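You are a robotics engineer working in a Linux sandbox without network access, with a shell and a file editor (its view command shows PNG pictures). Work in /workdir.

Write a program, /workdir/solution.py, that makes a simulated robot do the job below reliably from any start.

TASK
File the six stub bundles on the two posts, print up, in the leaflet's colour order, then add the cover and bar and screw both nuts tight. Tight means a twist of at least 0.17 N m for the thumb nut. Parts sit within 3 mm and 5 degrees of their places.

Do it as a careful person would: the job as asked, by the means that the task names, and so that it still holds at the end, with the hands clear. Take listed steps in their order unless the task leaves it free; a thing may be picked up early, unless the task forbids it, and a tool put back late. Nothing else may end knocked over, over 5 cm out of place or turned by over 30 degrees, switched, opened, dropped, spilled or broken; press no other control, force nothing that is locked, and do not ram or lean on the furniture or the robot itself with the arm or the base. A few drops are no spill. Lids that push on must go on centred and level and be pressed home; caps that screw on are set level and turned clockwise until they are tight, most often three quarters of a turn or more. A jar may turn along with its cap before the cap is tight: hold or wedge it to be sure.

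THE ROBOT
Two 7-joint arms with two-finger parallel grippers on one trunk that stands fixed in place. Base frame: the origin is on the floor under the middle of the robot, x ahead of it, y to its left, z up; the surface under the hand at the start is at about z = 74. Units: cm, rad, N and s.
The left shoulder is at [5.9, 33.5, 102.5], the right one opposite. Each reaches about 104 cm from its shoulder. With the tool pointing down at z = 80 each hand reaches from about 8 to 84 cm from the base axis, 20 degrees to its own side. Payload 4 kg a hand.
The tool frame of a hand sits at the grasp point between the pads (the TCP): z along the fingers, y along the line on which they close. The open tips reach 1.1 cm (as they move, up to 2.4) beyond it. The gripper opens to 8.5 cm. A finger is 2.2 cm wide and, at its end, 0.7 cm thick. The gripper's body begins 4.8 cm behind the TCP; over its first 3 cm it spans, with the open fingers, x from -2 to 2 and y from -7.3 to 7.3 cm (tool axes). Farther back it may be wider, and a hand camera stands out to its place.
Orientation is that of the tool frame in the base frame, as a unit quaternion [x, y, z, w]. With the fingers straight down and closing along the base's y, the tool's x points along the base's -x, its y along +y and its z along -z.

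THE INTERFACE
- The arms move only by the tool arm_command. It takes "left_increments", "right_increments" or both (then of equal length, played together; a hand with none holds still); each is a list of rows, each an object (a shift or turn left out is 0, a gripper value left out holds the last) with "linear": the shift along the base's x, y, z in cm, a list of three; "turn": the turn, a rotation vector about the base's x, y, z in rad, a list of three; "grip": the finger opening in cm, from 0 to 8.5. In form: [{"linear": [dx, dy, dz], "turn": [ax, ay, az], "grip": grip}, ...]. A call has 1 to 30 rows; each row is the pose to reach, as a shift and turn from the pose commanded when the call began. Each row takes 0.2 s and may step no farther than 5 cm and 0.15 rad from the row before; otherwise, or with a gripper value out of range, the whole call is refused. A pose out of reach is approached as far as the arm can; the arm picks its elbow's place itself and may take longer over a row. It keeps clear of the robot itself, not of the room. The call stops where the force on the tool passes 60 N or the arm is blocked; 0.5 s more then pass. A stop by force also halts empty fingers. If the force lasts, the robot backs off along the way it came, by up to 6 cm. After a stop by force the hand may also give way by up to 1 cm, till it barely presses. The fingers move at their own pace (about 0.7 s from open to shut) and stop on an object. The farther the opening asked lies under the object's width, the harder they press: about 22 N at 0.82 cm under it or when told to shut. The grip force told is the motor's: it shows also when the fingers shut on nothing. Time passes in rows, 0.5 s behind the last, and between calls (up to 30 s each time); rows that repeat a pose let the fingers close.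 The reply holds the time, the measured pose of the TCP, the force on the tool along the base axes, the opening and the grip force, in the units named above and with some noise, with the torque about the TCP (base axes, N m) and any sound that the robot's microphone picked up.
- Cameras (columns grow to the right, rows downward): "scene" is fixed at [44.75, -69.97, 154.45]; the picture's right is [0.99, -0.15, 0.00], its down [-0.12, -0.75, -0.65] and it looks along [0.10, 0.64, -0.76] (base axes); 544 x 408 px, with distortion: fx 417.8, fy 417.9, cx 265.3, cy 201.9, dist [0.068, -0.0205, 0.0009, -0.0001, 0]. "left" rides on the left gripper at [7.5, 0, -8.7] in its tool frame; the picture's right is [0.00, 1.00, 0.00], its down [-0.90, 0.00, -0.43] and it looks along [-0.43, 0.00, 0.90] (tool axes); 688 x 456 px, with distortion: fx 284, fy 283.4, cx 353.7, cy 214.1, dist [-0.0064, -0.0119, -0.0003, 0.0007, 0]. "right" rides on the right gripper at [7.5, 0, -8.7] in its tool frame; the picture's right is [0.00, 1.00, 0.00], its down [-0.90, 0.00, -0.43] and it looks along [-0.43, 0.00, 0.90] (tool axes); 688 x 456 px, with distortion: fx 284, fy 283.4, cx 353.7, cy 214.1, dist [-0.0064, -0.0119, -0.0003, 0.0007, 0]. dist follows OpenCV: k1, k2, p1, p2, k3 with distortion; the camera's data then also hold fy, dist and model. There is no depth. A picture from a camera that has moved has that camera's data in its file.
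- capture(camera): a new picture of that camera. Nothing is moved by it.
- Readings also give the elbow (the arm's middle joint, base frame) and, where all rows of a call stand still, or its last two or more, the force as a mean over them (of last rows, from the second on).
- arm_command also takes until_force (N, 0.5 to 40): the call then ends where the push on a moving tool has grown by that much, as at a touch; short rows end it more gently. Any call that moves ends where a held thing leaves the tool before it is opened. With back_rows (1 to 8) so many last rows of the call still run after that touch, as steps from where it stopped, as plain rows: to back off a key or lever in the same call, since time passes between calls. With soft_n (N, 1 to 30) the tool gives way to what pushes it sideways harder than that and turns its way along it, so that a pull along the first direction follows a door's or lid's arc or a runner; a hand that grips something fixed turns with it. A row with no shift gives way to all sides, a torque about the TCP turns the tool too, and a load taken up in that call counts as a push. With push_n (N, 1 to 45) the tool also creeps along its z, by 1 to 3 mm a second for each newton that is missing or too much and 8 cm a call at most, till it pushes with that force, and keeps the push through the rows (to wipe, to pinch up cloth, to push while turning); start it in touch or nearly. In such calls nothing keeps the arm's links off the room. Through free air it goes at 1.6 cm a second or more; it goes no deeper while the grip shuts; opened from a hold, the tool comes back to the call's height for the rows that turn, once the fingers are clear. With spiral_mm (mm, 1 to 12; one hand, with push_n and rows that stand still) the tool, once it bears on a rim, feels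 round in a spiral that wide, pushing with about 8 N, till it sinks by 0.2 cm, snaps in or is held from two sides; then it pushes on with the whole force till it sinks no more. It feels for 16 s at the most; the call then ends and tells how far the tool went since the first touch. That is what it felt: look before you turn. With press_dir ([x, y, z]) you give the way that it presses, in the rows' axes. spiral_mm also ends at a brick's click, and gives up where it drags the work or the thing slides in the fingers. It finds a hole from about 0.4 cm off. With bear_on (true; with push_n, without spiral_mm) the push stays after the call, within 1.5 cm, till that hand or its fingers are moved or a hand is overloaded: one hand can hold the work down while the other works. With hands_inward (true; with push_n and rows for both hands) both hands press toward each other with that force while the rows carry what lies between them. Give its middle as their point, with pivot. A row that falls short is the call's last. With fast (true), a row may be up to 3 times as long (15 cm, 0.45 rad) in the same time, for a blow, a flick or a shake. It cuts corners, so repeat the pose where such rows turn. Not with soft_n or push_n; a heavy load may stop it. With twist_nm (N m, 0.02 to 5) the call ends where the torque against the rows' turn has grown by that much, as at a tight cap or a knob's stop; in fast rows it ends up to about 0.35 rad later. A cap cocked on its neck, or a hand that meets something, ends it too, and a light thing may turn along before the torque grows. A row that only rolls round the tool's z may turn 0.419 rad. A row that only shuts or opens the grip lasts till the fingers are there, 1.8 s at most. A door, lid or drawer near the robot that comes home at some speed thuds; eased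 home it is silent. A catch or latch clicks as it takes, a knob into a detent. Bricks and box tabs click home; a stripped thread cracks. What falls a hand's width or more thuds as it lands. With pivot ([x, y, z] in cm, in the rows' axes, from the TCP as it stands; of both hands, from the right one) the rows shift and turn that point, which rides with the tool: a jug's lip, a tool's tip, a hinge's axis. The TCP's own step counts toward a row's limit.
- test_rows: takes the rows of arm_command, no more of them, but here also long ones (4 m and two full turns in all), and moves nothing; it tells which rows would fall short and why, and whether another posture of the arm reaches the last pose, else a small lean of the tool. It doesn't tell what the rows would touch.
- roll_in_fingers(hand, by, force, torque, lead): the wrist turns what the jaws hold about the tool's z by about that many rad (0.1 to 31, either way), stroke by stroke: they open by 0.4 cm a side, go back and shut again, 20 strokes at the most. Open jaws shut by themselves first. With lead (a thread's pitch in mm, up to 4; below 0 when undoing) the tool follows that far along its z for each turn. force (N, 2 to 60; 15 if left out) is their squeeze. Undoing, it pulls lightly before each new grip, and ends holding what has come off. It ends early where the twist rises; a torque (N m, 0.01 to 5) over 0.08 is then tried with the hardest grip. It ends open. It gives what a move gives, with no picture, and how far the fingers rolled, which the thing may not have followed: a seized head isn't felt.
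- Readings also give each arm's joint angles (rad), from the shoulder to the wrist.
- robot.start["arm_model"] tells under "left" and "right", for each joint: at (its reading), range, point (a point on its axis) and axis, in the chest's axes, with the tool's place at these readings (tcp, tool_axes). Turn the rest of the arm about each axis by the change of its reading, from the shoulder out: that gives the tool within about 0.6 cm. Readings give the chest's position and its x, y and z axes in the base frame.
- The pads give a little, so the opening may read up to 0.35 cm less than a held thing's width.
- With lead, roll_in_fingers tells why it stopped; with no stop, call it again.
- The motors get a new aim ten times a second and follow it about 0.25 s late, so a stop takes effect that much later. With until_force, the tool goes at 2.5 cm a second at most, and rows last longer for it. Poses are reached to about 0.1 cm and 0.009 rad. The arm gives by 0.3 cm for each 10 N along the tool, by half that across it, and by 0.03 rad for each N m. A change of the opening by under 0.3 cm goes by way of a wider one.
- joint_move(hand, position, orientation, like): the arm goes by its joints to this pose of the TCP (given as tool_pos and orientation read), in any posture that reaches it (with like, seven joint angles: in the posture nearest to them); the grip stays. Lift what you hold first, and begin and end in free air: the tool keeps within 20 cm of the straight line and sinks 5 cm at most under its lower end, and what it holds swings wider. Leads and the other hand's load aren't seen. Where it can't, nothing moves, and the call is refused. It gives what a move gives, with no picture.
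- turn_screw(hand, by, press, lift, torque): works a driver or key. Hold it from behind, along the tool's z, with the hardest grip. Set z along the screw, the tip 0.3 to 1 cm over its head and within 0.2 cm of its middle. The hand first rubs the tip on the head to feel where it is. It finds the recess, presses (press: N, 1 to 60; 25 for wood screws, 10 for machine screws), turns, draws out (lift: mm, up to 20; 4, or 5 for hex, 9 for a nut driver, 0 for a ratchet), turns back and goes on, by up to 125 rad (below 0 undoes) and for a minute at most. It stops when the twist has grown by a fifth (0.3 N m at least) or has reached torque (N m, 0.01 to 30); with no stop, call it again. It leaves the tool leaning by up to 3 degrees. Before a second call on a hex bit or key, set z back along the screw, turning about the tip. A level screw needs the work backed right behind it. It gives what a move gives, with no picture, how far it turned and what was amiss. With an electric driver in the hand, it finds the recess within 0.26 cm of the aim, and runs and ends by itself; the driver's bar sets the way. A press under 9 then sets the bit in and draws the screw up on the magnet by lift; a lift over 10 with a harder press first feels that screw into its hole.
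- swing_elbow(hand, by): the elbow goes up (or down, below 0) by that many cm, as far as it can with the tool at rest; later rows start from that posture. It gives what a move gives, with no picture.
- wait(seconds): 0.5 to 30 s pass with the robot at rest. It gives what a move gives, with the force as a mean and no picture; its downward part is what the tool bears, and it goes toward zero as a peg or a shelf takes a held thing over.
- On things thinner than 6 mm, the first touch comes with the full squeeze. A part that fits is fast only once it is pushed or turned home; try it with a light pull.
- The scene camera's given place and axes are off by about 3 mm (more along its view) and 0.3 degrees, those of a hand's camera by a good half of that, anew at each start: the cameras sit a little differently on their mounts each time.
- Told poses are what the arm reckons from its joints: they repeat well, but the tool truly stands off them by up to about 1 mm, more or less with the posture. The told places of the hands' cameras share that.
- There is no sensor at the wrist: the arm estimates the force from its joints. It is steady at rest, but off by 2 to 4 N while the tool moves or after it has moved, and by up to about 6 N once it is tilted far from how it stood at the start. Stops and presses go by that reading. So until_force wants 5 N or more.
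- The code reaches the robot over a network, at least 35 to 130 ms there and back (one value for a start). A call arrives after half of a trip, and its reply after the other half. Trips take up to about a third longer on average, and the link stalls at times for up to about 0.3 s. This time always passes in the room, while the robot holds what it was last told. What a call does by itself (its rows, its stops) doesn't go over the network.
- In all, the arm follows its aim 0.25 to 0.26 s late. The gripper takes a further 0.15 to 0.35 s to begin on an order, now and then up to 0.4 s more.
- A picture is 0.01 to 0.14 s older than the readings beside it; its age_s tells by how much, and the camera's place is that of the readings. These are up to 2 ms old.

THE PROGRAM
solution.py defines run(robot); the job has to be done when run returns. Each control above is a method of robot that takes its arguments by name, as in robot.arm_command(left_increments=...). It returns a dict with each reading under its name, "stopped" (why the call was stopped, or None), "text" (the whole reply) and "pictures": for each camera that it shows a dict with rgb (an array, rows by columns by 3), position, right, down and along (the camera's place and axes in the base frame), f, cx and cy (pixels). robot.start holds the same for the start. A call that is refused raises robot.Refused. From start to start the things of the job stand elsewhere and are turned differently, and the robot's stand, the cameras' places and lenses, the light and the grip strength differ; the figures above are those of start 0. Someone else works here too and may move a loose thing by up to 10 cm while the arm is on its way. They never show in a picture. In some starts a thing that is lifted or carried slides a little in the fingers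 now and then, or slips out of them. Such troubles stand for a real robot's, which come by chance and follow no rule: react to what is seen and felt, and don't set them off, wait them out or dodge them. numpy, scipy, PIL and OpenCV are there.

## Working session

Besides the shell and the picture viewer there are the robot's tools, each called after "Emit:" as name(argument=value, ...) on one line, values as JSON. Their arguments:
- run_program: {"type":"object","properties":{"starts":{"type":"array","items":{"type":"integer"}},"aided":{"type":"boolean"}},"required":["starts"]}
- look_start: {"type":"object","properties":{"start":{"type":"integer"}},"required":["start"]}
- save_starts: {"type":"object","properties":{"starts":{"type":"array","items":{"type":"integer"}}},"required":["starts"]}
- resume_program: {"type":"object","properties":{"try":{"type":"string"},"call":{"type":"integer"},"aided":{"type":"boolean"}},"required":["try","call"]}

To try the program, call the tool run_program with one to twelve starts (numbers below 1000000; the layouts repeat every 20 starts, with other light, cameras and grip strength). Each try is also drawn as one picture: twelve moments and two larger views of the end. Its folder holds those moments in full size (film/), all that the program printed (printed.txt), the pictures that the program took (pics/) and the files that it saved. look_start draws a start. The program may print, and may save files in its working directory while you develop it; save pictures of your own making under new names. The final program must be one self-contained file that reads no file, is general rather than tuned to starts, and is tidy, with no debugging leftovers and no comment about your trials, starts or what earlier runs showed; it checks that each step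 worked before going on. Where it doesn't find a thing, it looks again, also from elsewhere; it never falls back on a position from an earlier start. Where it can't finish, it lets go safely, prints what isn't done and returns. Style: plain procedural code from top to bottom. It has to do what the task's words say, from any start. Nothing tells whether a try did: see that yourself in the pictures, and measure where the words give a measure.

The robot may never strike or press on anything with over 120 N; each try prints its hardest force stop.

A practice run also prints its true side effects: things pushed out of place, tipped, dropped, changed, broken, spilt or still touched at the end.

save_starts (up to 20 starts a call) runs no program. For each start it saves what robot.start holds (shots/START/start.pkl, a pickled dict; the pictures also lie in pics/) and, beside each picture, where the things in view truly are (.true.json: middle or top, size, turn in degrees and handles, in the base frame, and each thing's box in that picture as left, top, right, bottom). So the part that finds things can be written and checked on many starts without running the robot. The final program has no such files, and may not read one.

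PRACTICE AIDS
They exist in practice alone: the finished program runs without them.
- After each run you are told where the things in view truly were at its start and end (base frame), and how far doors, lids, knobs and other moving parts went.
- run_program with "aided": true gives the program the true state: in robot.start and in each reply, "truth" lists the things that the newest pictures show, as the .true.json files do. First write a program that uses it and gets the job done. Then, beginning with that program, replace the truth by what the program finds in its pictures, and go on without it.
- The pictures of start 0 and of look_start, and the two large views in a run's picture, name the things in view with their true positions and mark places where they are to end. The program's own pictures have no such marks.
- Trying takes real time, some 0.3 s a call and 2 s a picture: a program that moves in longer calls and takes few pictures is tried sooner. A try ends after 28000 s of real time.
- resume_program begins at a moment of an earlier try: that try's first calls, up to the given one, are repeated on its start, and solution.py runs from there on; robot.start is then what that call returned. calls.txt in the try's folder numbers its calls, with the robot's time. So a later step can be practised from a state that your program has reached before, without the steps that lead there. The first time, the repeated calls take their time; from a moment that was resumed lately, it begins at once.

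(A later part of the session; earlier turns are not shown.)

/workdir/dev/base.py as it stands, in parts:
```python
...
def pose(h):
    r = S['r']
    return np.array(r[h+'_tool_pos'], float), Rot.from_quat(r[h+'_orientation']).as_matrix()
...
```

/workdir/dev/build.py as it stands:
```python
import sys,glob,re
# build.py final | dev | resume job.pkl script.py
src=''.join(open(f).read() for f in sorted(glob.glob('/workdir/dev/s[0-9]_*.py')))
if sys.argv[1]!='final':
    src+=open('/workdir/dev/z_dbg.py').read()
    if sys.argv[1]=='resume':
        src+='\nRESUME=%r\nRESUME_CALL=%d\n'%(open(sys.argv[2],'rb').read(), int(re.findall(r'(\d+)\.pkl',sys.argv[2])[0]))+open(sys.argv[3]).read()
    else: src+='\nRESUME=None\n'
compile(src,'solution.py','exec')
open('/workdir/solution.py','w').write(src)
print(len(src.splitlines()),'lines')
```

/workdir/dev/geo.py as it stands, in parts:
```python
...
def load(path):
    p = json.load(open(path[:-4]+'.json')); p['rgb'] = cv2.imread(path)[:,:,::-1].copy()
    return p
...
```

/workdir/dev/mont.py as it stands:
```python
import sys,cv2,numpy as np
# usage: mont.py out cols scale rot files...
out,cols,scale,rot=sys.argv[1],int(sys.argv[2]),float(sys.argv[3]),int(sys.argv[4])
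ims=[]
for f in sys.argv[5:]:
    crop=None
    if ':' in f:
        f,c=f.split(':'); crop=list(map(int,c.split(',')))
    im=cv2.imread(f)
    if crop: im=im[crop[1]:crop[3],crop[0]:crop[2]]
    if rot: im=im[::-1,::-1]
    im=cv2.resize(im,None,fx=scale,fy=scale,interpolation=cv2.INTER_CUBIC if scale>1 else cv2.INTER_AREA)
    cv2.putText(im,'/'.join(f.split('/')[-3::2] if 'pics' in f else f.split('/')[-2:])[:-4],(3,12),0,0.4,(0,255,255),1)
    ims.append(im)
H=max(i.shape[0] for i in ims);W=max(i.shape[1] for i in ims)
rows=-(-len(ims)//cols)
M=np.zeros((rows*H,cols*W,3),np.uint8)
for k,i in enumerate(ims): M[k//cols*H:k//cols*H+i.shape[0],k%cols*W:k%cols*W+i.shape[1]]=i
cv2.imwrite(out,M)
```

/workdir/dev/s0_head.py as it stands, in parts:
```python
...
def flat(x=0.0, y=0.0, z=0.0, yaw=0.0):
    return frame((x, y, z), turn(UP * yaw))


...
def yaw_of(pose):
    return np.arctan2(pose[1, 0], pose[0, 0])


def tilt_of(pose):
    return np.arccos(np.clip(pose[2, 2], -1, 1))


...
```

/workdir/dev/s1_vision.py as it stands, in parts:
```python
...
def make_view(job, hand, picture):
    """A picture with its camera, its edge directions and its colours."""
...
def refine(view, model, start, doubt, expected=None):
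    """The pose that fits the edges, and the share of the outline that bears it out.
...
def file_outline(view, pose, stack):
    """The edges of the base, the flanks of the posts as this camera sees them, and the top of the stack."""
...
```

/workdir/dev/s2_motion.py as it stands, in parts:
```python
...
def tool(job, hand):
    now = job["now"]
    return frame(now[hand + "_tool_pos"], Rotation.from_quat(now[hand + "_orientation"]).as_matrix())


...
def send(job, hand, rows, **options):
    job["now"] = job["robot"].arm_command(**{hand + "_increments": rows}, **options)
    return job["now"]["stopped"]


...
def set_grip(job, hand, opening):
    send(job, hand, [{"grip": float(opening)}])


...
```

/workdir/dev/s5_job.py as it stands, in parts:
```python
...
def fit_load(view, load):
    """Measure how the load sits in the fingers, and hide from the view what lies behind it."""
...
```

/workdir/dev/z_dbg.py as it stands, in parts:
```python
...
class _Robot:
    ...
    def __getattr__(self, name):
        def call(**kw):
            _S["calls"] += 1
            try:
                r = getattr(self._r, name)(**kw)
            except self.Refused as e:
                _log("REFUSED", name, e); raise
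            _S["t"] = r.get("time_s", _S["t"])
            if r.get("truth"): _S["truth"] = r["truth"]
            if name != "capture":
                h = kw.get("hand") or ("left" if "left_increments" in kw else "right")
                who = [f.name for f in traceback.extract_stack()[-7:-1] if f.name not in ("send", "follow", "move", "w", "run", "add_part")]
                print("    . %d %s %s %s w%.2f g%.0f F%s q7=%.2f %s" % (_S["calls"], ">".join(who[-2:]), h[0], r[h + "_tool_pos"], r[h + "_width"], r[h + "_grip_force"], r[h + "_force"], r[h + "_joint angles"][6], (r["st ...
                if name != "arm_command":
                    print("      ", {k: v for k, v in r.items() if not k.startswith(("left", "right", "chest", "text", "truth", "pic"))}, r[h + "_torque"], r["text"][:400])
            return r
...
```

```bash
cd /workdir; sed -n '56,66p' runs/006_start16/calls.txt | cut -c1-400; cat dev/old_base.py | head -70
```

```text
56 120.3 s capture
57 121.6 s arm_command
58 122.4 s arm_command
59 123.2 s arm_command
60 124.0 s arm_command
61 124.8 s arm_command
62 125.6 s arm_command
63 127.8 s arm_command
64 129.1 s arm_command
65 132.3 s arm_command
66 134.0 s arm_command
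import cv2
import numpy as np
from scipy.spatial.transform import Rotation

UP = np.array([0.0, 0.0, 1.0])
DOWN = np.diag([-1.0, 1.0, -1.0])
SIDE = {"left": 1.0, "right": -1.0}


class Trouble(Exception):
    """A step did not work."""


def turn(vector):
    return Rotation.from_rotvec(np.array(vector, float)).as_matrix()


def turn_of(matrix):
    return Rotation.from_matrix(matrix).as_rotvec()


def frame(position=(0, 0, 0), rotation=np.eye(3)):
    pose = np.eye(4)
    pose[:3, :3], pose[:3, 3] = rotation, position
    return pose


def flat(x, y, z, yaw=0.0):
    return frame((x, y, z), turn(UP * yaw))


def shifted(pose, x=0.0, y=0.0, z=0.0):
    return frame((x, y, z)) @ pose


def apply(pose, points):
    return np.asarray(points, float) @ pose[:3, :3].T + pose[:3, 3]


def yaw_of(pose):
    return np.arctan2(pose[1, 0], pose[0, 0])


def wrap(angle):
    return (angle + np.pi) % (2 * np.pi) - np.pi


def tool_pose(position, yaw, lean=(0, 0, 0)):
    return frame(position, turn(lean) @ turn(UP * yaw) @ DOWN)


def lean_and_yaw(pose):
    axis = np.cross(-UP, pose[:3, 2])
    lean = axis * np.arctan2(np.linalg.norm(axis), -pose[2, 2]) / max(np.linalg.norm(axis), 1e-9)
    return lean, yaw_of(turn(-lean) @ pose[:3, :3] @ DOWN)


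def shoulder(job, hand):
    start = job["robot"].start
    return np.add(start["chest position"], start["arm_model"][hand]["point"][1])


def bearing(job, hand, pose):
    way = pose[:3, 3] - 31 * pose[:3, 2] - shoulder(job, hand)
    return np.arctan2(way[1], way[0])


def tool(job, hand):
    now = job["now"]
    return frame(now[hand + "_tool_pos"], Rotation.from_quat(now[hand + "_orientation"]).as_matrix())
```

```bash
cd /workdir; R=runs/006_start16; python dev/mont.py tmp/m.png 2 0.7 0 $R/o024* $R/o026* $R/o042* $R/o063*
```

```text
(no output)
```

View /workdir/tmp/m.png

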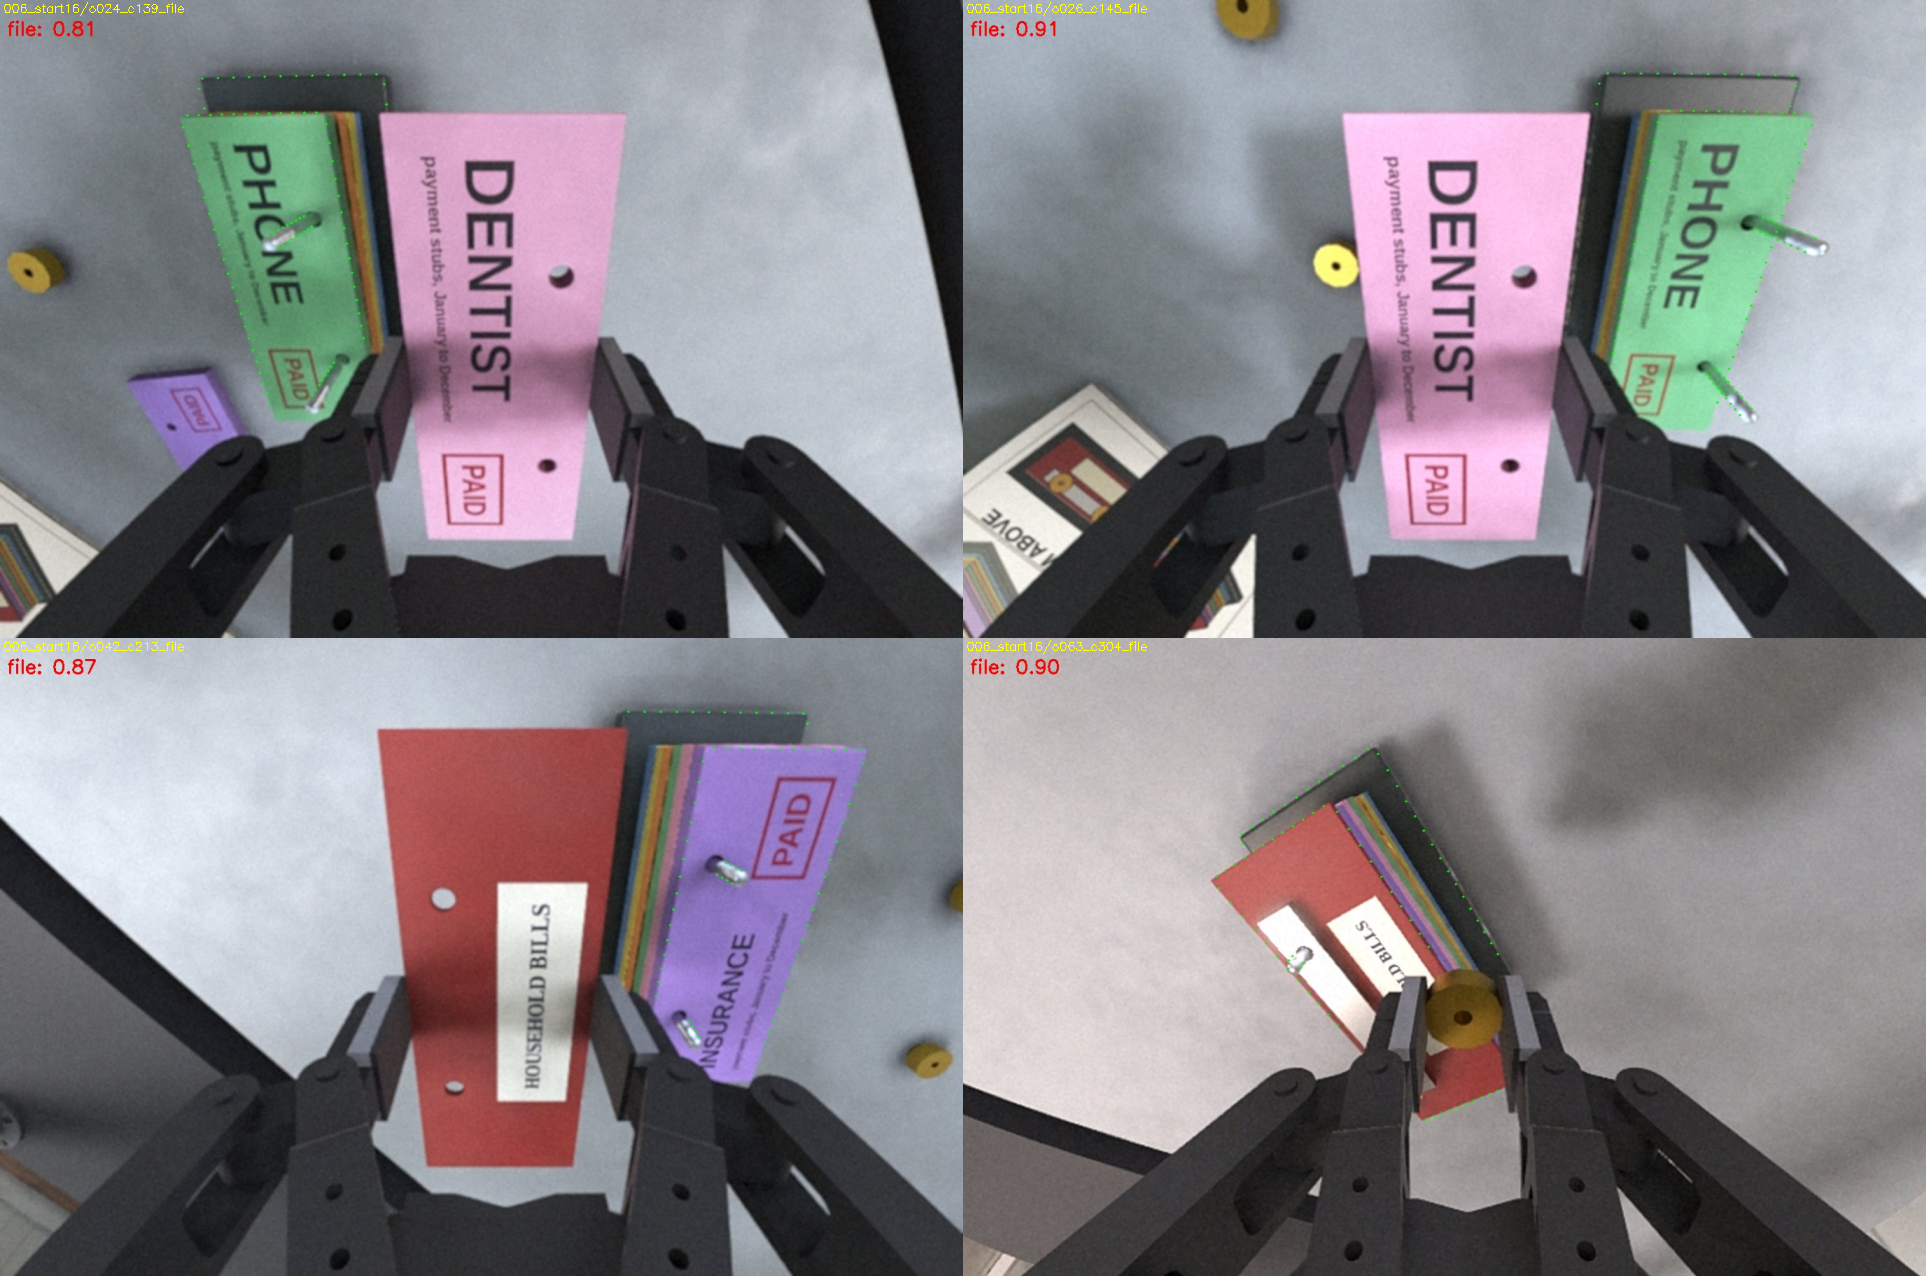

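```bash
cd /workdir/dev && cat >> off.py <<'E'
def load_view(run, n):
    d=pickle.load(open(glob.glob(f'/workdir/runs/{run:03d}_*/view_{n:03d}.pkl')[0],'rb')); job=d['job']; job['now']=d['now']; job['truth']=d['truth']
    return job, d['hand'], make_view(job,d['hand'],d['picture'])
def P(pose): return "(%.2f %.2f %.2f y%.1f t%.1f)" % (*pose[:3, 3], np.degrees(yaw_of(pose)), np.degrees(tilt_of(pose)))
E
cat > t6.py <<'E'
exec(open('off.py').read())
for n in [45,56,68,80,91,101,110,196,203,276,304,310,318,327,0,121,129,139,145,153,162,172,184,213,219,225,235,245,254,265]:
    if n==0: print(); continue
    job,h,v=load_view(6,n)
    if job['load']: fit_load(v,job['load'])
    st=job['stack']+(['blue'] if not job['load'] and n>45 else [])
    if n==245: st=job['stack']+['cover']
    if n==265: st=job['stack']+['bar']
    g=flat(48.3,-14.65,75.49,np.radians(55.5))
    m=file_outline(v,g,st); out=[]
    for sel,dz in ((np.ones(len(m),bool),0.1),((m[:,5]==1)|(m[:,2]<0),0.1),((m[:,5]==1)|(m[:,2]<0),0.005),(m[:,5]==1,0.005)):
        p,b=refine(v,m[sel],g,[0.3,0.3,dz,0.0002,0.0002,0.05]); out.append(P(p)[1:-6]+' b%.2f'%b)
    print(n,h[0],len(st),' | '.join(out))
E
python t6.py
```

```text
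45 l 0 48.37 -14.58 75.45 y55.6 b0.84 | 48.37 -14.58 75.45 y55.6 b0.84 | 48.37 -14.58 75.49 y55.6 b0.84 | 48.30 -14.53 75.49 y57.0 b0.71
56 r 0 48.28 -14.64 75.48 y55.4 b0.97 | 48.28 -14.64 75.48 y55.4 b0.97 | 48.28 -14.64 75.49 y55.4 b0.97 | 48.19 -14.55 75.49 y54.3 b0.97
68 r 1 48.28 -14.59 75.42 y55.4 b0.98 | 48.28 -14.61 75.41 y55.4 b0.96 | 48.28 -14.61 75.49 y55.4 b0.93 | 48.30 -14.56 75.49 y55.3 b0.96
80 r 1 48.24 -14.60 75.46 y55.2 b0.94 | 48.26 -14.64 75.46 y55.4 b0.93 | 48.27 -14.65 75.49 y55.4 b0.93 | 48.21 -14.59 75.49 y54.8 b0.94
91 r 2 48.29 -14.60 75.45 y55.4 b0.92 | 48.29 -14.61 75.40 y55.5 b0.98 | 48.30 -14.61 75.49 y55.4 b0.96 | 48.30 -14.59 75.49 y55.4 b0.97
101 r 2 48.28 -14.65 75.54 y55.3 b0.95 | 48.27 -14.65 75.47 y55.5 b0.92 | 48.27 -14.65 75.49 y55.5 b0.92 | 48.18 -14.62 75.49 y56.3 b0.90
110 r 3 48.27 -14.63 75.41 y55.5 b0.90 | 48.28 -14.65 75.43 y55.6 b0.94 | 48.28 -14.65 75.49 y55.6 b0.93 | 48.19 -14.75 75.49 y55.8 b0.88
196 r 5 48.30 -14.66 75.43 y56.0 b0.88 | 48.26 -14.63 75.46 y55.4 b1.00 | 48.26 -14.63 75.49 y55.5 b1.00 | 48.24 -14.63 75.49 y55.0 b1.00
203 r 6 48.33 -14.67 75.47 y55.9 b0.81 | 48.27 -14.63 75.38 y55.4 b0.97 | 48.29 -14.63 75.49 y55.5 b0.93 | 48.30 -14.61 75.49 y55.6 b0.94
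276 r 8 48.36 -14.64 75.51 y55.7 b0.90 | 48.32 -14.66 75.47 y55.5 b0.93 | 48.32 -14.66 75.49 y55.6 b0.97 | 48.32 -14.66 75.49 y55.6 b0.88
304 r 9 48.27 -14.58 75.37 y55.4 b0.86 | 48.27 -14.64 75.48 y55.3 b1.00 | 48.27 -14.64 75.49 y55.3 b1.00 | 48.30 -14.64 75.49 y55.5 b1.00
310 r 9 48.28 -14.55 75.36 y55.2 b0.87 | 48.30 -14.61 75.48 y55.5 b0.88 | 48.31 -14.61 75.49 y55.5 b0.88 | 48.31 -14.69 75.49 y55.8 b0.50
318 r 9 48.26 -14.58 75.37 y55.4 b0.91 | 48.28 -14.65 75.48 y55.4 b0.94 | 48.28 -14.65 75.49 y55.4 b0.94 | 48.31 -14.64 75.49 y55.4 b0.75
327 r 9 48.28 -14.54 75.37 y55.2 b0.89 | 48.30 -14.61 75.48 y55.6 b0.86 | 48.30 -14.61 75.49 y55.6 b0.88 | 48.31 -14.69 75.49 y55.4 b0.38

121 l 3 48.45 -14.64 75.41 y55.7 b0.94 | 48.45 -14.65 75.44 y56.0 b0.87 | 48.47 -14.65 75.49 y55.9 b0.87 | 48.39 -14.66 75.49 y55.9 b0.85
129 l 4 48.45 -14.60 75.52 y55.3 b0.72 | 48.43 -14.61 75.43 y55.4 b0.90 | 48.43 -14.62 75.49 y55.4 b0.88 | 48.44 -14.58 75.49 y55.2 b0.92
139 l 4 48.51 -14.63 75.50 y56.0 b0.84 | 48.47 -14.63 75.44 y55.8 b0.86 | 48.47 -14.62 75.49 y55.8 b0.76 | 48.34 -14.64 75.49 y55.4 b0.77
145 l 4 48.44 -14.65 75.46 y55.8 b0.93 | 48.40 -14.61 75.49 y55.3 b1.00 | 48.40 -14.61 75.49 y55.3 b1.00 | 48.33 -14.55 75.49 y54.3 b1.00
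153 l 4 48.52 -14.60 75.50 y56.1 b0.83 | 48.48 -14.60 75.45 y55.9 b0.71 | 48.49 -14.60 75.49 y55.9 b0.76 | 48.35 -14.63 75.49 y55.4 b0.65
162 l 4 48.45 -14.67 75.48 y55.8 b0.92 | 48.42 -14.64 75.50 y55.4 b0.92 | 48.41 -14.64 75.49 y55.4 b0.94 | 48.35 -14.58 75.49 y54.6 b0.92
172 l 4 48.49 -14.63 75.51 y56.0 b0.80 | 48.46 -14.63 75.44 y55.8 b0.85 | 48.46 -14.62 75.49 y55.8 b0.78 | 48.36 -14.65 75.49 y55.4 b0.77
184 l 5 48.46 -14.61 75.54 y55.4 b0.71 | 48.42 -14.63 75.42 y55.4 b0.91 | 48.43 -14.64 75.49 y55.4 b0.91 | 48.42 -14.66 75.49 y55.6 b0.89
213 l 6 48.46 -14.69 75.46 y55.9 b0.90 | 48.43 -14.68 75.47 y55.3 b1.00 | 48.37 -14.63 75.49 y54.9 b0.76 | 48.30 -14.60 75.49 y53.8 b1.00
219 l 6 48.40 -14.63 75.47 y55.9 b0.82 | 48.36 -14.63 75.52 y55.5 b0.93 | 48.35 -14.63 75.49 y55.5 b0.93 | 48.30 -14.62 75.49 y55.9 b0.94
225 l 6 48.48 -14.66 75.49 y55.8 b0.83 | 48.43 -14.63 75.46 y55.5 b0.95 | 48.43 -14.63 75.49 y55.4 b0.95 | 48.44 -14.62 75.49 y55.2 b1.00
235 l 6 48.40 -14.59 75.43 y55.8 b0.91 | 48.37 -14.61 75.50 y55.5 b0.93 | 48.37 -14.60 75.49 y55.5 b0.93 | 48.28 -14.58 75.49 y56.2 b0.81
245 l 7 48.34 -14.61 75.41 y55.5 b0.61 | 48.39 -14.66 75.48 y55.7 b1.00 | 48.39 -14.66 75.49 y55.7 b1.00 | 48.32 -14.72 75.49 y56.0 b1.00
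254 l 7 48.42 -14.56 75.58 y55.5 b0.85 | 48.42 -14.61 75.49 y55.4 b1.00 | 48.42 -14.61 75.49 y55.4 b1.00 | 48.40 -14.58 75.49 y55.0 b1.00
265 l 8 48.39 -14.52 75.48 y55.6 b0.74 | 48.42 -14.62 75.49 y55.5 b0.89 | 48.42 -14.62 75.49 y55.5 b0.89 | 48.46 -14.61 75.49 y55.5 b0.88
```

```bash
cd /workdir/dev && sed -i 's/, r\[h + "_torque"\], r\["text"\]\[:400\])/, r[h + "_torque"])/; s/F%s q7=%.2f %s" % (_S\["calls"\],/F%s Tz%.2f q7=%.2f %.1fs %s %s" % (_S["calls"],/; s/r\[h + "_force"\], r\[h + "_joint angles"\]\[6\], (r\["stopped"\] or "")\[:150\]))/r[h + "_force"], r[h + "_torque"][2], r[h + "_joint angles"][6], _S["t"], (r["stopped"] or "").replace("the force on the tool changed by as much as was asked", "touch")[:150], r.get("sound", "")))/' z_dbg.py && cat > x1.py <<'E'

def _nut(job):
    ts = job["now"]["truth"]; ts = ts["things"] if isinstance(ts, dict) else ts
    return [(t["centre"], t["foot_top_z"], t["yaw"], t["tilt"]) for t in ts if t["name"].startswith("thumb") and t["centre"][2] > 80] + [(t["centre"], t["yaw"]) for t in ts if t["name"].startswith("two")]

def resumed(job):
    robot = job["robot"]
    print([k for k in job["now"] if not k.startswith(("left", "right"))])
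    p0 = tool(job, "left")[:3, 3]
    for d in ([1, 1, 0], [0, 0, -1], [0.06, 0.06, 0]):
        p0 = p0 + d
        job["now"] = robot._r.arm_command(left_increments=[{"linear": d}])
        out = [tool(job, "left")[:3, 3] - p0]
        for k in range(5):
            job["now"] = robot._r.wait(seconds=0.5); out.append(tool(job, "left")[:3, 3] - p0)
        print("settle", d, *out)
    h = "right"
    t0 = time.time()
    for stroke in range(8):
        q = job["now"]["right_joint angles"][6]
        back = 2.8 - q; n = int(back / 0.41) + 1
        send(job, h, [{"turn": [0, 0, back * (k + 1) / n]} for k in range(n)])
        set_grip(job, h, 1.9)
        st = send(job, h, [{"turn": [0, 0, -0.4 * (k + 1)]} for k in range(14)], twist_nm=0.3)
        print("stroke", stroke, _nut(job), job["now"]["right_torque"], "real %.0f" % (time.time() - t0))
        if st and stroke > 3: break
        set_grip(job, h, 3.3)
        send(job, h, [{"linear": [0, 0, -0.07]}])
    set_grip(job, h, 3.3)
    q = job["now"]["right_joint angles"][6]
    back = 2.6 - q; n = int(back / 0.41) + 1
    send(job, h, [{"turn": [0, 0, back * (k + 1) / n]} for k in range(n)])
    for k in range(4):
        send(job, h, [{"turn": [0, 0, -0.05]}])
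    set_grip(job, h, 0)
    for k in range(30):
        send(job, h, [{"turn": [0, 0, -0.04 if k < 15 else -0.15]}])
        print("   ", _nut(job))
    print(job["now"]["text"][-600:])
E
python build.py resume ../runs/006_start16/job_265.pkl x1.py
```

```text
1396 lines
```

Emit:
resume_program(try="006_start16", call=289, aided=true)

```text
start 16: the program ran to its end; ended at 593 s after 93 calls; force stops 0; side effects: file nut1 is still touched; picture: runs/007_start16/film.png
truly, at the start (base frame, cm): two-post bill file middle [48.3, -14.7, 78.4], turned 55.0 degrees; blue stub bundle middle [51.1, -43.3, 74.4], turned 85.0 degrees; yellow stub bundle middle [61.3, 13.0, 74.4], turned -101.0 degrees; orange stub bundle middle [75.6, -33.5, 74.4], turned -67.0 degrees; green stub bundle middle [60.2, 37.4, 74.4], turned 179.0 degrees; pink stub bundle middle [42.3, 7.0, 74.4], turned -151.0 degrees; purple stub bundle middle [66.3, -8.5, 74.4], turned -117.0 degrees; red file cover middle [71.0, 19.9, 75.3], turned -93.0 degrees; clamp bar middle [78.1, 19.5, 75.4], turned -93.0 degrees; thumb nut middle [62.8, -24.2, 74.7], turned -136.0 degrees; thumb nut middle [58.2, -35.6, 74.7], turned -118.0 degrees; cover rest middle [73.8, 19.8, 74.6], turned -93.0 degrees
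truly, at the end (base frame, cm): two-post bill file middle [48.1, -14.6, 78.4], turned 54.0 degrees; blue stub bundle middle [48.1, -14.6, 75.9], turned 53.0 degrees; yellow stub bundle middle [48.1, -14.6, 76.8], turned 53.0 degrees; orange stub bundle middle [48.1, -14.6, 77.6], turned 54.0 degrees; green stub bundle middle [48.2, -14.6, 78.5], turned 54.0 degrees; pink stub bundle middle [48.2, -14.6, 79.4], turned 54.0 degrees; purple stub bundle middle [48.1, -14.7, 80.3], turned 54.0 degrees; red file cover middle [48.1, -14.5, 80.9], turned 54.0 degrees; clamp bar middle [46.9, -13.7, 81.3], turned -126.0 degrees; thumb nut middle [62.8, -24.2, 74.7], turned -136.0 degrees; thumb nut middle [44.7, -16.5, 82.2], turned 151.0 degrees
 0), ([48.1, -14.6, 78.4], 54.0)]
    . 331 <module>>resumed r [44.75, -16.73, 84.22] w2.44 g36 F[4.1, 0.3, 1.0] Tz-0.03 q7=0.48 584.8s  
    [([44.7, -16.5, 82.2], [81.5, 82.9], 151.0, 0), ([48.1, -14.6, 78.4], 54.0)]
    . 332 <module>>resumed r [44.71, -16.73, 84.2] w2.31 g35 F[3.2, 2.5, 1.6] Tz0.06 q7=0.35 585.6s  
    [([44.7, -16.5, 82.2], [81.5, 82.9], 151.0, 0), ([48.1, -14.6, 78.4], 54.0)]
    . 333 <module>>resumed r [44.69, -16.7, 84.16] w2.37 g36 F[5.0, 2.3, 1.5] Tz0.58 q7=0.25 586.4s  
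    [([44.7, -16.5, 82.2], [81.5, 82.9], 151.0, 0), ([48.1, -14.6, 78.4], 54.0)]
    . 334 <module>>resumed r [44.65, -16.72, 84.11] w2.47 g36 F[4.9, 1.0, 0.1] Tz0.36 q7=0.12 587.1s  
    [([44.7, -16.5, 82.2], [81.5, 82.9], 151.0, 0), ([48.1, -14.6, 78.4], 54.0)]
    . 335 <module>>resumed r [44.56, -16.77, 84.07] w2.47 g35 F[1.6, -1.9, 1.1] Tz0.26 q7=-0.01 587.9s  
    [([44.7, -16.5, 82.2], [81.5, 82.9], 151.0, 0), ([48.1, -14.6, 78.4], 54.0)]
    . 336 <module>>resumed r [44.56, -16.68, 84.07] w2.44 g35 F[1.3, 1.6, 1.1] Tz0.12 q7=-0.13 589.5s  
    [([44.7, -16.5, 82.2], [81.5, 82.9], 151.0, 0), ([48.1, -14.6, 78.4], 54.0)]
    . 337 <module>>resumed r [44.52, -16.7, 84.07] w2.37 g36 F[-1.5, 1.0, 1.0] Tz-0.06 q7=-0.25 590.5s  
    [([44.7, -16.5, 82.2], [81.5, 82.9], 151.0, 0), ([48.1, -14.6, 78.4], 54.0)]
    . 338 <module>>resumed r [44.55, -16.59, 84.07] w2.37 g36 F[-2.1, 3.8, 1.2] Tz0.54 q7=-0.37 591.2s  
    [([44.7, -16.5, 82.2], [81.5, 82.9], 151.0, 0), ([48.1, -14.6, 78.4], 54.0)]
    . 339 <module>>resumed r [44.49, -16.62, 84.07] w2.44 g36 F[-2.6, 2.2, 0.6] Tz0.41 q7=-0.49 592.1s  
    [([44.7, -16.5, 82.2], [81.5, 82.9], 151.0, 0), ([48.1, -14.6, 78.4], 54.0)]
    . 340 <module>>resumed r [44.59, -16.58, 84.09] w2.47 g36 F[-1.9, 5.0, 0.0] Tz0.31 q7=-0.61 592.9s  
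    [([44.7, -16.5, 82.2], [81.5, 82.9], 151.0, 0), ([48.1, -14.6, 78.4], 54.0)]
left_grip_force: 0.0
left_joint angles: [-0.295, 0.147, 0.248, 1.806, -0.04, 1.196, 1.258]
left_elbow: [11.88, 35.4, 144.09]
right_tool_pos: [44.59, -16.58, 84.09]
right_orientation: [0.989, 0.149, -0.006, -0.005]
right_force: [-1.9, 5.0, 0.0]
right_torque: [-0.22, 0.05, 0.31]
right_width: 2.47
right_grip_force: 35.8
right_joint angles: [-0.082, 0.658, -0.705, 1.868, 0.546, 0.829, -0.606]
right_elbow: [31.19, -35.81, 136.0]
right joints allow a turn about the tool's z of: [4.014, -4.189]
chest position: [0.03, -0.0, 102.46]
chest axes: [[1.0, 0.0, -0.0001], [0.0, 1.0, 0.0], [0.0001, 0.0, 1.0]]
[340 593s] END
```

```bash
cd /workdir; cat runs/007*/printed.txt | sed 's/<module>>//; s/resumed>*//' | cut -c1-220
```

```text
['stopped', 'text', 'time_s', 'chest position', 'chest axes', 'truth', 'pictures', 'arm_model']
settle [1, 1, 0] [-0.01  0.05  0.02] [-0.01  0.    0.  ] [-0.01  0.   -0.01] [-0.01  0.   -0.01] [-0.01  0.   -0.01] [-0.01  0.   -0.01]
settle [0, 0, -1] [0.01 0.04 0.01] [0.   0.02 0.02] [0.   0.03 0.02] [0.   0.03 0.02] [0.   0.02 0.02] [0.   0.03 0.02]
settle [0.06, 0.06, 0] [ 0.04 -0.02  0.04] [ 0.03 -0.02  0.03] [ 0.03 -0.02  0.03] [ 0.03 -0.02  0.03] [ 0.03 -0.02  0.03] [ 0.03 -0.02  0.03]
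    . 266  r [45.05, -16.71, 84.73] w4.00 g0 F[0.1, 2.1, 2.2] Tz0.18 q7=1.98 458.3s  
    . 267 set_grip r [44.94, -16.69, 84.71] w2.47 g31 F[-0.5, 3.1, 2.4] Tz0.11 q7=1.98 459.7s  
    . 268  r [44.83, -16.62, 84.63] w2.47 g30 F[-4.3, 0.1, 1.1] Tz0.06 q7=-1.79 464.6s  
stroke 0 [([44.9, -16.6, 82.6], [81.9, 83.3], -47.0, 0), ([48.2, -14.7, 78.4], 55.0)] [0.17, -0.04, 0.06] real 39
    . 269 set_grip r [44.98, -16.68, 84.74] w3.28 g0 F[-1.5, 1.3, 2.3] Tz0.13 q7=-1.79 465.8s  
    . 270  r [44.95, -16.71, 84.63] w3.28 g0 F[-1.3, 2.0, 2.3] Tz0.10 q7=-1.79 466.6s  
    . 271  r [44.96, -16.73, 84.65] w3.28 g0 F[-0.2, -0.1, 1.4] Tz-0.13 q7=0.97 470.6s  
    . 272 set_grip r [44.95, -16.72, 84.64] w2.47 g27 F[-0.2, 0.2, 1.7] Tz-0.07 q7=0.97 471.8s  
    . 273  r [44.91, -16.65, 84.46] w2.31 g22 F[-1.7, 0.3, -1.4] Tz0.15 q7=-2.63 478.4s  
stroke 1 [([44.9, -16.7, 82.6], [81.9, 83.3], 10.0, 0), ([48.2, -14.7, 78.4], 55.0)] [-0.15, -0.12, 0.15] real 97
    . 274 set_grip r [44.96, -16.75, 84.65] w3.33 g0 F[0.3, 0.4, 0.2] Tz-0.04 q7=-2.63 480.1s  
    . 275  r [44.95, -16.74, 84.56] w3.33 g0 F[0.2, 0.6, -0.2] Tz-0.02 q7=-2.63 481.0s  
    . 276  r [45.0, -16.7, 84.63] w3.33 g0 F[-0.2, 0.6, 0.3] Tz0.06 q7=0.78 485.7s  
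    . 277 set_grip r [44.91, -16.74, 84.6] w2.31 g20 F[-2.2, -1.2, 0.2] Tz0.02 q7=0.78 487.1s  
    . 278  r [44.95, -16.7, 84.47] w2.31 g20 F[-4.2, -0.1, -0.2] Tz0.12 q7=-2.80 492.3s  
stroke 2 [([44.9, -16.7, 82.5], [81.8, 83.2], 46.0, 0), ([48.2, -14.8, 78.4], 55.0)] [-0.04, -0.02, 0.12] real 153
    . 279 set_grip r [44.98, -16.68, 84.51] w3.33 g0 F[-1.8, 1.4, 0.4] Tz0.03 q7=-2.80 494.0s  
    . 280  r [44.95, -16.7, 84.47] w3.33 g0 F[-1.4, 1.1, 0.5] Tz0.00 q7=-2.80 494.7s  
    . 281  r [44.99, -16.72, 84.55] w3.33 g0 F[0.6, -0.1, 1.9] Tz0.00 q7=0.73 499.6s  
    . 282 set_grip r [44.9, -16.73, 84.55] w2.31 g22 F[-2.7, -0.9, 1.9] Tz-0.06 q7=0.74 500.8s  
    . 283  r [44.87, -16.66, 84.44] w2.31 g21 F[-5.4, -3.2, 1.8] Tz0.08 q7=-2.81 506.7s  
stroke 3 [([44.8, -16.7, 82.4], [81.7, 83.1], 91.0, 0), ([48.2, -14.7, 78.4], 55.0)] [0.1, 0.05, 0.08] real 210
    . 284 set_grip r [44.89, -16.64, 84.46] w3.35 g0 F[-0.8, 0.6, 0.5] Tz0.12 q7=-2.81 508.5s  
    . 285  r [45.0, -16.72, 84.43] w3.35 g0 F[-1.0, 0.1, 0.4] Tz-0.06 q7=-2.81 509.3s  
    . 286  r [44.98, -16.74, 84.46] w3.35 g0 F[-0.3, 1.4, 0.6] Tz0.02 q7=0.78 514.1s  
    . 287 set_grip r [44.91, -16.77, 84.44] w2.31 g22 F[-2.8, 0.1, 1.7] Tz0.02 q7=0.78 515.5s  
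    . 288  r [44.95, -16.73, 84.33] w2.31 g21 F[-4.7, -0.8, 0.9] Tz0.09 q7=-2.79 520.2s  
stroke 4 [([44.9, -16.7, 82.4], [81.7, 83.1], 137.0, 0), ([48.2, -14.8, 78.4], 55.0)] [-0.1, 0.3, 0.09] real 264
    . 289 set_grip r [44.99, -16.71, 84.37] w3.33 g0 F[-0.7, 0.3, 1.4] Tz0.04 q7=-2.79 521.9s  
    . 290  r [44.95, -16.73, 84.33] w3.33 g0 F[-1.3, 0.2, 1.6] Tz0.06 q7=-2.79 522.6s  
    . 291  r [45.02, -16.69, 84.37] w3.33 g0 F[1.3, -0.4, 1.6] Tz-0.07 q7=0.80 527.5s  
    . 292 set_grip r [44.92, -16.75, 84.33] w2.31 g21 F[-0.7, -1.3, 1.8] Tz0.05 q7=0.80 528.9s  
    . 293  r [44.87, -16.57, 84.23] w2.31 g22 F[-5.5, -1.6, 0.1] Tz0.09 q7=-2.80 533.7s  
stroke 5 [([44.8, -16.6, 82.3], [81.6, 83.0], -179.0, 0), ([48.1, -14.7, 78.4], 54.0)] [-0.07, 0.15, 0.09] real 317
    . 294 set_grip r [44.89, -16.54, 84.27] w3.33 g0 F[-0.4, 0.9, 1.2] Tz0.10 q7=-2.81 535.4s  
    . 295  r [44.99, -16.72, 84.31] w3.33 g0 F[0.5, 0.5, 1.4] Tz0.06 q7=-2.80 536.2s  
    . 296  r [45.02, -16.71, 84.37] w3.33 g0 F[-1.8, 1.4, 0.8] Tz-0.03 q7=0.80 541.0s  
    . 297 set_grip r [44.93, -16.76, 84.35] w2.31 g22 F[-3.1, -0.7, 1.7] Tz-0.01 q7=0.80 542.3s  
    . 298  r [44.91, -16.54, 84.28] w2.31 g22 F[-2.9, 2.6, 2.6] Tz0.06 q7=-2.79 548.5s  
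stroke 6 [([44.7, -16.5, 82.2], [81.5, 82.9], -132.0, 0), ([48.1, -14.6, 78.4], 54.0)] [0.06, 0.13, 0.06] real 370
    . 299 set_grip r [44.91, -16.53, 84.28] w3.35 g0 F[0.7, 0.9, 2.2] Tz-0.14 q7=-2.79 550.5s  
    . 300  r [44.94, -16.69, 84.24] w3.35 g0 F[0.3, 0.6, 1.5] Tz-0.15 q7=-2.80 551.3s  
    . 301  r [44.95, -16.7, 84.26] w3.35 g0 F[-0.3, 1.9, -0.6] Tz0.04 q7=0.78 556.3s  
    . 302 set_grip r [44.91, -16.78, 84.29] w2.37 g24 F[-3.5, 0.7, 1.0] Tz-0.04 q7=0.78 557.7s  
    . 303  r [44.56, -16.7, 84.19] w2.31 g22 F[0.1, 0.3, 1.8] Tz-0.05 q7=0.18 559.8s stopped in row 4 (right hand): the torque grew by the amount asked; the commanded pose is now the measured one 
stroke 7 [([44.7, -16.5, 82.2], [81.5, 82.9], 166.0, 0), ([48.1, -14.6, 78.4], 54.0)] [0.01, 0.12, -0.05] real 402
    . 304 set_grip r [44.57, -16.7, 84.19] w3.33 g0 F[0.6, 0.9, 1.7] Tz-0.01 q7=0.19 561.0s  
    . 305  r [44.58, -16.72, 84.16] w3.33 g0 F[0.0, -0.4, -1.0] Tz-0.09 q7=1.95 563.5s  
    . 306  r [44.55, -16.71, 84.2] w3.33 g0 F[-1.4, -0.8, -0.6] Tz-0.04 q7=1.90 564.3s  
    . 307  r [44.55, -16.69, 84.21] w3.33 g0 F[-1.3, -0.3, -0.6] Tz0.02 q7=1.86 565.1s  
    . 308  r [44.55, -16.68, 84.2] w3.33 g0 F[-1.5, -0.2, 0.4] Tz0.06 q7=1.81 565.9s  
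    . 309  r [44.54, -16.7, 84.2] w3.33 g0 F[-1.0, 0.1, 0.8] Tz0.09 q7=1.77 566.6s  
    . 310 set_grip r [44.58, -16.49, 84.23] w2.39 g36 F[-0.5, 3.5, 1.4] Tz0.03 q7=1.77 567.8s  
    . 311  r [44.58, -16.48, 84.23] w2.39 g36 F[-1.8, 3.1, 3.1] Tz0.07 q7=1.74 568.6s  
    [([44.7, -16.5, 82.2], [81.5, 82.9], 164.0, 0), ([48.1, -14.6, 78.4], 54.0)]
    . 312  r [44.58, -16.47, 84.23] w2.39 g36 F[-1.2, 2.9, 2.9] Tz-0.05 q7=1.70 569.4s  
    [([44.7, -16.5, 82.2], [81.5, 82.9], 162.0, 0), ([48.1, -14.6, 78.4], 54.0)]
    . 313  r [44.58, -16.47, 84.23] w2.39 g36 F[-3.3, 2.5, 2.6] Tz0.15 q7=1.67 570.2s  
    [([44.7, -16.5, 82.2], [81.5, 82.9], 160.0, 0), ([48.1, -14.6, 78.4], 54.0)]
    . 314  r [44.58, -16.46, 84.23] w2.39 g36 F[-0.6, 3.9, 2.5] Tz0.28 q7=1.63 571.0s  
    [([44.7, -16.5, 82.2], [81.5, 82.9], 157.0, 0), ([48.1, -14.6, 78.4], 54.0)]
    . 315  r [44.58, -16.46, 84.23] w2.39 g36 F[-0.1, 4.9, 2.6] Tz0.19 q7=1.60 571.8s  
    [([44.7, -16.5, 82.2], [81.5, 82.9], 155.0, 0), ([48.1, -14.6, 78.4], 54.0)]
    . 316  r [44.58, -16.45, 84.23] w2.39 g36 F[0.0, 5.1, 2.2] Tz0.14 q7=1.55 572.6s  
    [([44.7, -16.5, 82.2], [81.5, 82.9], 153.0, 0), ([48.1, -14.6, 78.4], 54.0)]
    . 317  r [44.58, -16.44, 84.22] w2.44 g35 F[-0.3, 5.5, 2.1] Tz0.44 q7=1.52 573.4s  
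    [([44.7, -16.5, 82.2], [81.5, 82.9], 151.0, 0), ([48.1, -14.6, 78.4], 54.0)]
    . 318  r [44.58, -16.44, 84.22] w2.44 g35 F[-0.6, 5.6, 1.3] Tz0.43 q7=1.48 574.2s  
    [([44.7, -16.5, 82.2], [81.5, 82.9], 151.0, 0), ([48.1, -14.6, 78.4], 54.0)]
    . 319  r [44.53, -16.42, 84.24] w2.44 g36 F[0.1, 6.0, 0.2] Tz0.26 q7=1.45 575.0s  
    [([44.7, -16.5, 82.2], [81.5, 82.9], 151.0, 0), ([48.1, -14.6, 78.4], 54.0)]
    . 320  r [44.57, -16.42, 84.24] w2.47 g36 F[-1.4, 5.8, 0.7] Tz0.37 q7=1.42 575.8s  
    [([44.7, -16.5, 82.2], [81.5, 82.9], 151.0, 0), ([48.1, -14.6, 78.4], 54.0)]
    . 321  r [44.63, -16.45, 84.23] w2.47 g36 F[-1.1, 5.5, 0.4] Tz0.19 q7=1.39 576.6s  
    [([44.7, -16.5, 82.2], [81.5, 82.9], 151.0, 0), ([48.1, -14.6, 78.4], 54.0)]
    . 322  r [44.66, -16.46, 84.23] w2.47 g36 F[-0.7, 5.3, 1.1] Tz0.20 q7=1.35 577.3s  
    [([44.7, -16.5, 82.2], [81.5, 82.9], 151.0, 0), ([48.1, -14.6, 78.4], 54.0)]
    . 323  r [44.66, -16.45, 84.24] w2.47 g36 F[-1.1, 3.4, 0.6] Tz0.06 q7=1.31 578.2s  
    [([44.7, -16.5, 82.2], [81.5, 82.9], 151.0, 0), ([48.1, -14.6, 78.4], 54.0)]
    . 324  r [44.68, -16.47, 84.23] w2.47 g36 F[-1.1, 3.7, 0.5] Tz0.18 q7=1.28 579.0s  
    [([44.7, -16.5, 82.2], [81.5, 82.9], 151.0, 0), ([48.1, -14.6, 78.4], 54.0)]
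    . 325  r [44.65, -16.45, 84.23] w2.47 g36 F[-1.0, 4.1, 0.8] Tz0.13 q7=1.24 579.8s  
    [([44.7, -16.5, 82.2], [81.5, 82.9], 151.0, 0), ([48.1, -14.6, 78.4], 54.0)]
    . 326  r [44.74, -16.5, 84.23] w2.39 g36 F[0.2, 5.5, 0.4] Tz0.06 q7=1.11 580.6s  
    [([44.7, -16.5, 82.2], [81.5, 82.9], 151.0, 0), ([48.1, -14.6, 78.4], 54.0)]
    . 327  r [44.78, -16.55, 84.24] w2.31 g36 F[1.3, 3.1, 1.7] Tz0.14 q7=0.98 581.5s  
    [([44.7, -16.5, 82.2], [81.5, 82.9], 151.0, 0), ([48.1, -14.6, 78.4], 54.0)]
    . 328  r [44.76, -16.53, 84.22] w2.39 g36 F[1.8, 3.4, 0.5] Tz0.41 q7=0.87 582.3s  
    [([44.7, -16.5, 82.2], [81.5, 82.9], 151.0, 0), ([48.1, -14.6, 78.4], 54.0)]
    . 329  r [44.76, -16.59, 84.22] w2.47 g35 F[1.5, 4.2, 1.1] Tz0.39 q7=0.74 583.2s  
    [([44.7, -16.5, 82.2], [81.5, 82.9], 151.0, 0), ([48.1, -14.6, 78.4], 54.0)]
    . 330  r [44.78, -16.69, 84.22] w2.47 g35 F[3.1, 0.5, 0.7] Tz0.15 q7=0.61 584.0s  
    [([44.7, -16.5, 82.2], [81.5, 82.9], 151.0, 0), ([48.1, -14.6, 78.4], 54.0)]
    . 331  r [44.75, -16.73, 84.22] w2.44 g36 F[4.1, 0.3, 1.0] Tz-0.03 q7=0.48 584.8s  
    [([44.7, -16.5, 82.2], [81.5, 82.9], 151.0, 0), ([48.1, -14.6, 78.4], 54.0)]
    . 332  r [44.71, -16.73, 84.2] w2.31 g35 F[3.2, 2.5, 1.6] Tz0.06 q7=0.35 585.6s  
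    [([44.7, -16.5, 82.2], [81.5, 82.9], 151.0, 0), ([48.1, -14.6, 78.4], 54.0)]
    . 333  r [44.69, -16.7, 84.16] w2.37 g36 F[5.0, 2.3, 1.5] Tz0.58 q7=0.25 586.4s  
    [([44.7, -16.5, 82.2], [81.5, 82.9], 151.0, 0), ([48.1, -14.6, 78.4], 54.0)]
    . 334  r [44.65, -16.72, 84.11] w2.47 g36 F[4.9, 1.0, 0.1] Tz0.36 q7=0.12 587.1s  
    [([44.7, -16.5, 82.2], [81.5, 82.9], 151.0, 0), ([48.1, -14.6, 78.4], 54.0)]
    . 335  r [44.56, -16.77, 84.07] w2.47 g35 F[1.6, -1.9, 1.1] Tz0.26 q7=-0.01 587.9s  
    [([44.7, -16.5, 82.2], [81.5, 82.9], 151.0, 0), ([48.1, -14.6, 78.4], 54.0)]
    . 336  r [44.56, -16.68, 84.07] w2.44 g35 F[1.3, 1.6, 1.1] Tz0.12 q7=-0.13 589.5s  
    [([44.7, -16.5, 82.2], [81.5, 82.9], 151.0, 0), ([48.1, -14.6, 78.4], 54.0)]
    . 337  r [44.52, -16.7, 84.07] w2.37 g36 F[-1.5, 1.0, 1.0] Tz-0.06 q7=-0.25 590.5s  
    [([44.7, -16.5, 82.2], [81.5, 82.9], 151.0, 0), ([48.1, -14.6, 78.4], 54.0)]
    . 338  r [44.55, -16.59, 84.07] w2.37 g36 F[-2.1, 3.8, 1.2] Tz0.54 q7=-0.37 591.2s  
    [([44.7, -16.5, 82.2], [81.5, 82.9], 151.0, 0), ([48.1, -14.6, 78.4], 54.0)]
    . 339  r [44.49, -16.62, 84.07] w2.44 g36 F[-2.6, 2.2, 0.6] Tz0.41 q7=-0.49 592.1s  
    [([44.7, -16.5, 82.2], [81.5, 82.9], 151.0, 0), ([48.1, -14.6, 78.4], 54.0)]
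    . 340  r [44.59, -16.58, 84.09] w2.47 g36 F[-1.9, 5.0, 0.0] Tz0.31 q7=-0.61 592.9s  
    [([44.7, -16.5, 82.2], [81.5, 82.9], 151.0, 0), ([48.1, -14.6, 78.4], 54.0)]
left_grip_force: 0.0
left_joint angles: [-0.295, 0.147, 0.248, 1.806, -0.04, 1.196, 1.258]
left_elbow: [11.88, 35.4, 144.09]
right_tool_pos: [44.59, -16.58, 84.09]
right_orientation: [0.989, 0.149, -0.006, -0.005]
right_force: [-1.9, 5.0, 0.0]
right_torque: [-0.22, 0.05, 0.31]
right_width: 2.47
right_grip_force: 35.8
right_joint angles: [-0.082, 0.658, -0.705, 1.868, 0.546, 0.829, -0.606]
right_elbow: [31.19, -35.81, 136.0]
right joints allow a turn about the tool's z of: [4.014, -4.189]
chest position: [0.03, -0.0, 102.46]
chest axes: [[1.0, 0.0, -0.0001], [0.0, 1.0, 0.0], [0.0001, 0.0, 1.0]]
[340 593s] END
```

```bash
cd /workdir/dev && cat > t7.py <<'E'
exec(open('off.py').read())
for n in [245,265,276,294,296,304,310,318,327,343]:
    d=pickle.load(open(f'../runs/006_start16/view_{n:03d}.pkl','rb')); ts=d['truth']; ts=ts['things'] if isinstance(ts,dict) else ts
    print(n,[(t['name'][:3],t['centre'][:2],t['foot_top_z'],t['yaw'],t['tilt']) for t in ts if t['centre'][2]>80.6 or t['name'][:3]=='two'])
E
python t7.py; cd ..; ls runs/006_start16/pics | head -8;  python dev/mont.py tmp/m.png 2 1 0 runs/006_start16/pics/00[1-2]_*.png
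```

```text
245 [('two', [48.3, -14.7], [74.0, 82.8], 55.0, 0), ('red', [48.3, -14.6], [80.8, 81.1], 56.0, 0)]
265 [('two', [48.3, -14.7], [74.0, 82.8], 55.0, 0), ('red', [48.3, -14.6], [80.8, 81.1], 56.0, 0), ('cla', [47.1, -13.8], [81.4, 81.9], -125.0, 0)]
276 [('two', [48.3, -14.7], [74.0, 82.8], 55.0, 0), ('red', [48.3, -14.6], [80.8, 81.1], 56.0, 0), ('cla', [47.1, -13.8], [81.4, 81.9], -125.0, 0), ('thu', [48.0, -22.4], [84.4, 85.9], -85.0, 1)]
294 [('two', [48.3, -14.7], [74.0, 82.8], 55.0, 0), ('red', [48.2, -14.6], [80.7, 81.1], 55.0, 1), ('cla', [47.0, -13.8], [81.0, 81.6], -125.0, 1), ('thu', [45.0, -16.7], [81.5, 82.9], 156.0, 0)]
296 [('two', [48.3, -14.7], [74.0, 82.8], 55.0, 0), ('red', [48.2, -14.6], [80.7, 81.1], 55.0, 1), ('cla', [47.0, -13.8], [81.0, 81.6], -125.0, 1), ('thu', [45.0, -16.7], [81.5, 82.9], 156.0, 0), ('fil', [95.3, -6.7], [74.0, 100.5], -93.0, 0)]
304 [('two', [48.3, -14.7], [74.0, 82.8], 55.0, 0), ('red', [48.2, -14.6], [80.7, 81.1], 55.0, 1), ('cla', [47.0, -13.8], [81.0, 81.6], -125.0, 1), ('thu', [51.8, -16.7], [84.4, 85.8], -115.0, 0), ('thu', [45.0, -16.7], [81.5, 82.9], 156.0, 0), ('fil', [95.3, -6.7], [74.0, 100.5], -93.0, 0)]
310 [('two', [48.3, -14.7], [74.0, 82.8], 55.0, 0), ('red', [48.2, -14.6], [80.7, 81.1], 55.0, 1), ('cla', [47.0, -13.8], [81.0, 81.6], -125.0, 1), ('thu', [46.1, -4.9], [84.4, 85.8], -116.0, 1), ('thu', [45.0, -16.7], [81.5, 82.9], 156.0, 0)]
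318 [('two', [48.3, -14.7], [74.0, 82.8], 55.0, 0), ('red', [48.2, -14.6], [80.7, 81.1], 55.0, 1), ('cla', [47.0, -13.8], [81.0, 81.6], -125.0, 1), ('thu', [51.7, -16.7], [84.4, 85.8], -116.0, 1), ('thu', [45.0, -16.7], [81.5, 82.9], 156.0, 0), ('fil', [95.3, -6.7], [74.0, 100.5], -93.0, 0)]
327 [('two', [48.3, -14.7], [74.0, 82.8], 55.0, 0), ('red', [48.2, -14.6], [80.7, 81.1], 55.0, 1), ('cla', [47.0, -13.8], [81.0, 81.6], -125.0, 1), ('thu', [46.1, -4.9], [84.5, 85.9], -117.0, 1), ('thu', [45.0, -16.7], [81.5, 82.9], 156.0, 0)]
343 [('two', [48.3, -14.7], [74.0, 82.8], 55.0, 0), ('red', [48.2, -14.6], [80.7, 81.1], 55.0, 0), ('cla', [47.0, -13.8], [81.0, 81.5], -125.0, 0), ('thu', [48.9, -10.9], [81.5, 82.9], 55.0, 0), ('thu', [45.0, -16.7], [81.5, 82.9], 158.0, 0)]
000_left.json
000_left.png
000_right.json
000_right.png
000_scene.json
000_scene.png
003_right.json
003_right.png[ WARN:0@0.011] global loadsave.cpp:275 findDecoder imread_('runs/006_start16/pics/00[1-2]_*.png'): can't open/read file: check file path/integrity
Traceback (most recent call last):
  File "/workdir/dev/mont.py", line 12, in <module>
    im=cv2.resize(im,None,fx=scale,fy=scale,interpolation=cv2.INTER_CUBIC if scale>1 else cv2.INTER_AREA)
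cv2.error: OpenCV(4.12.0) /io/opencv/modules/imgproc/src/resize.cpp:4208: error: (-215:Assertion failed) !ssize.empty() in function 'resize'
```

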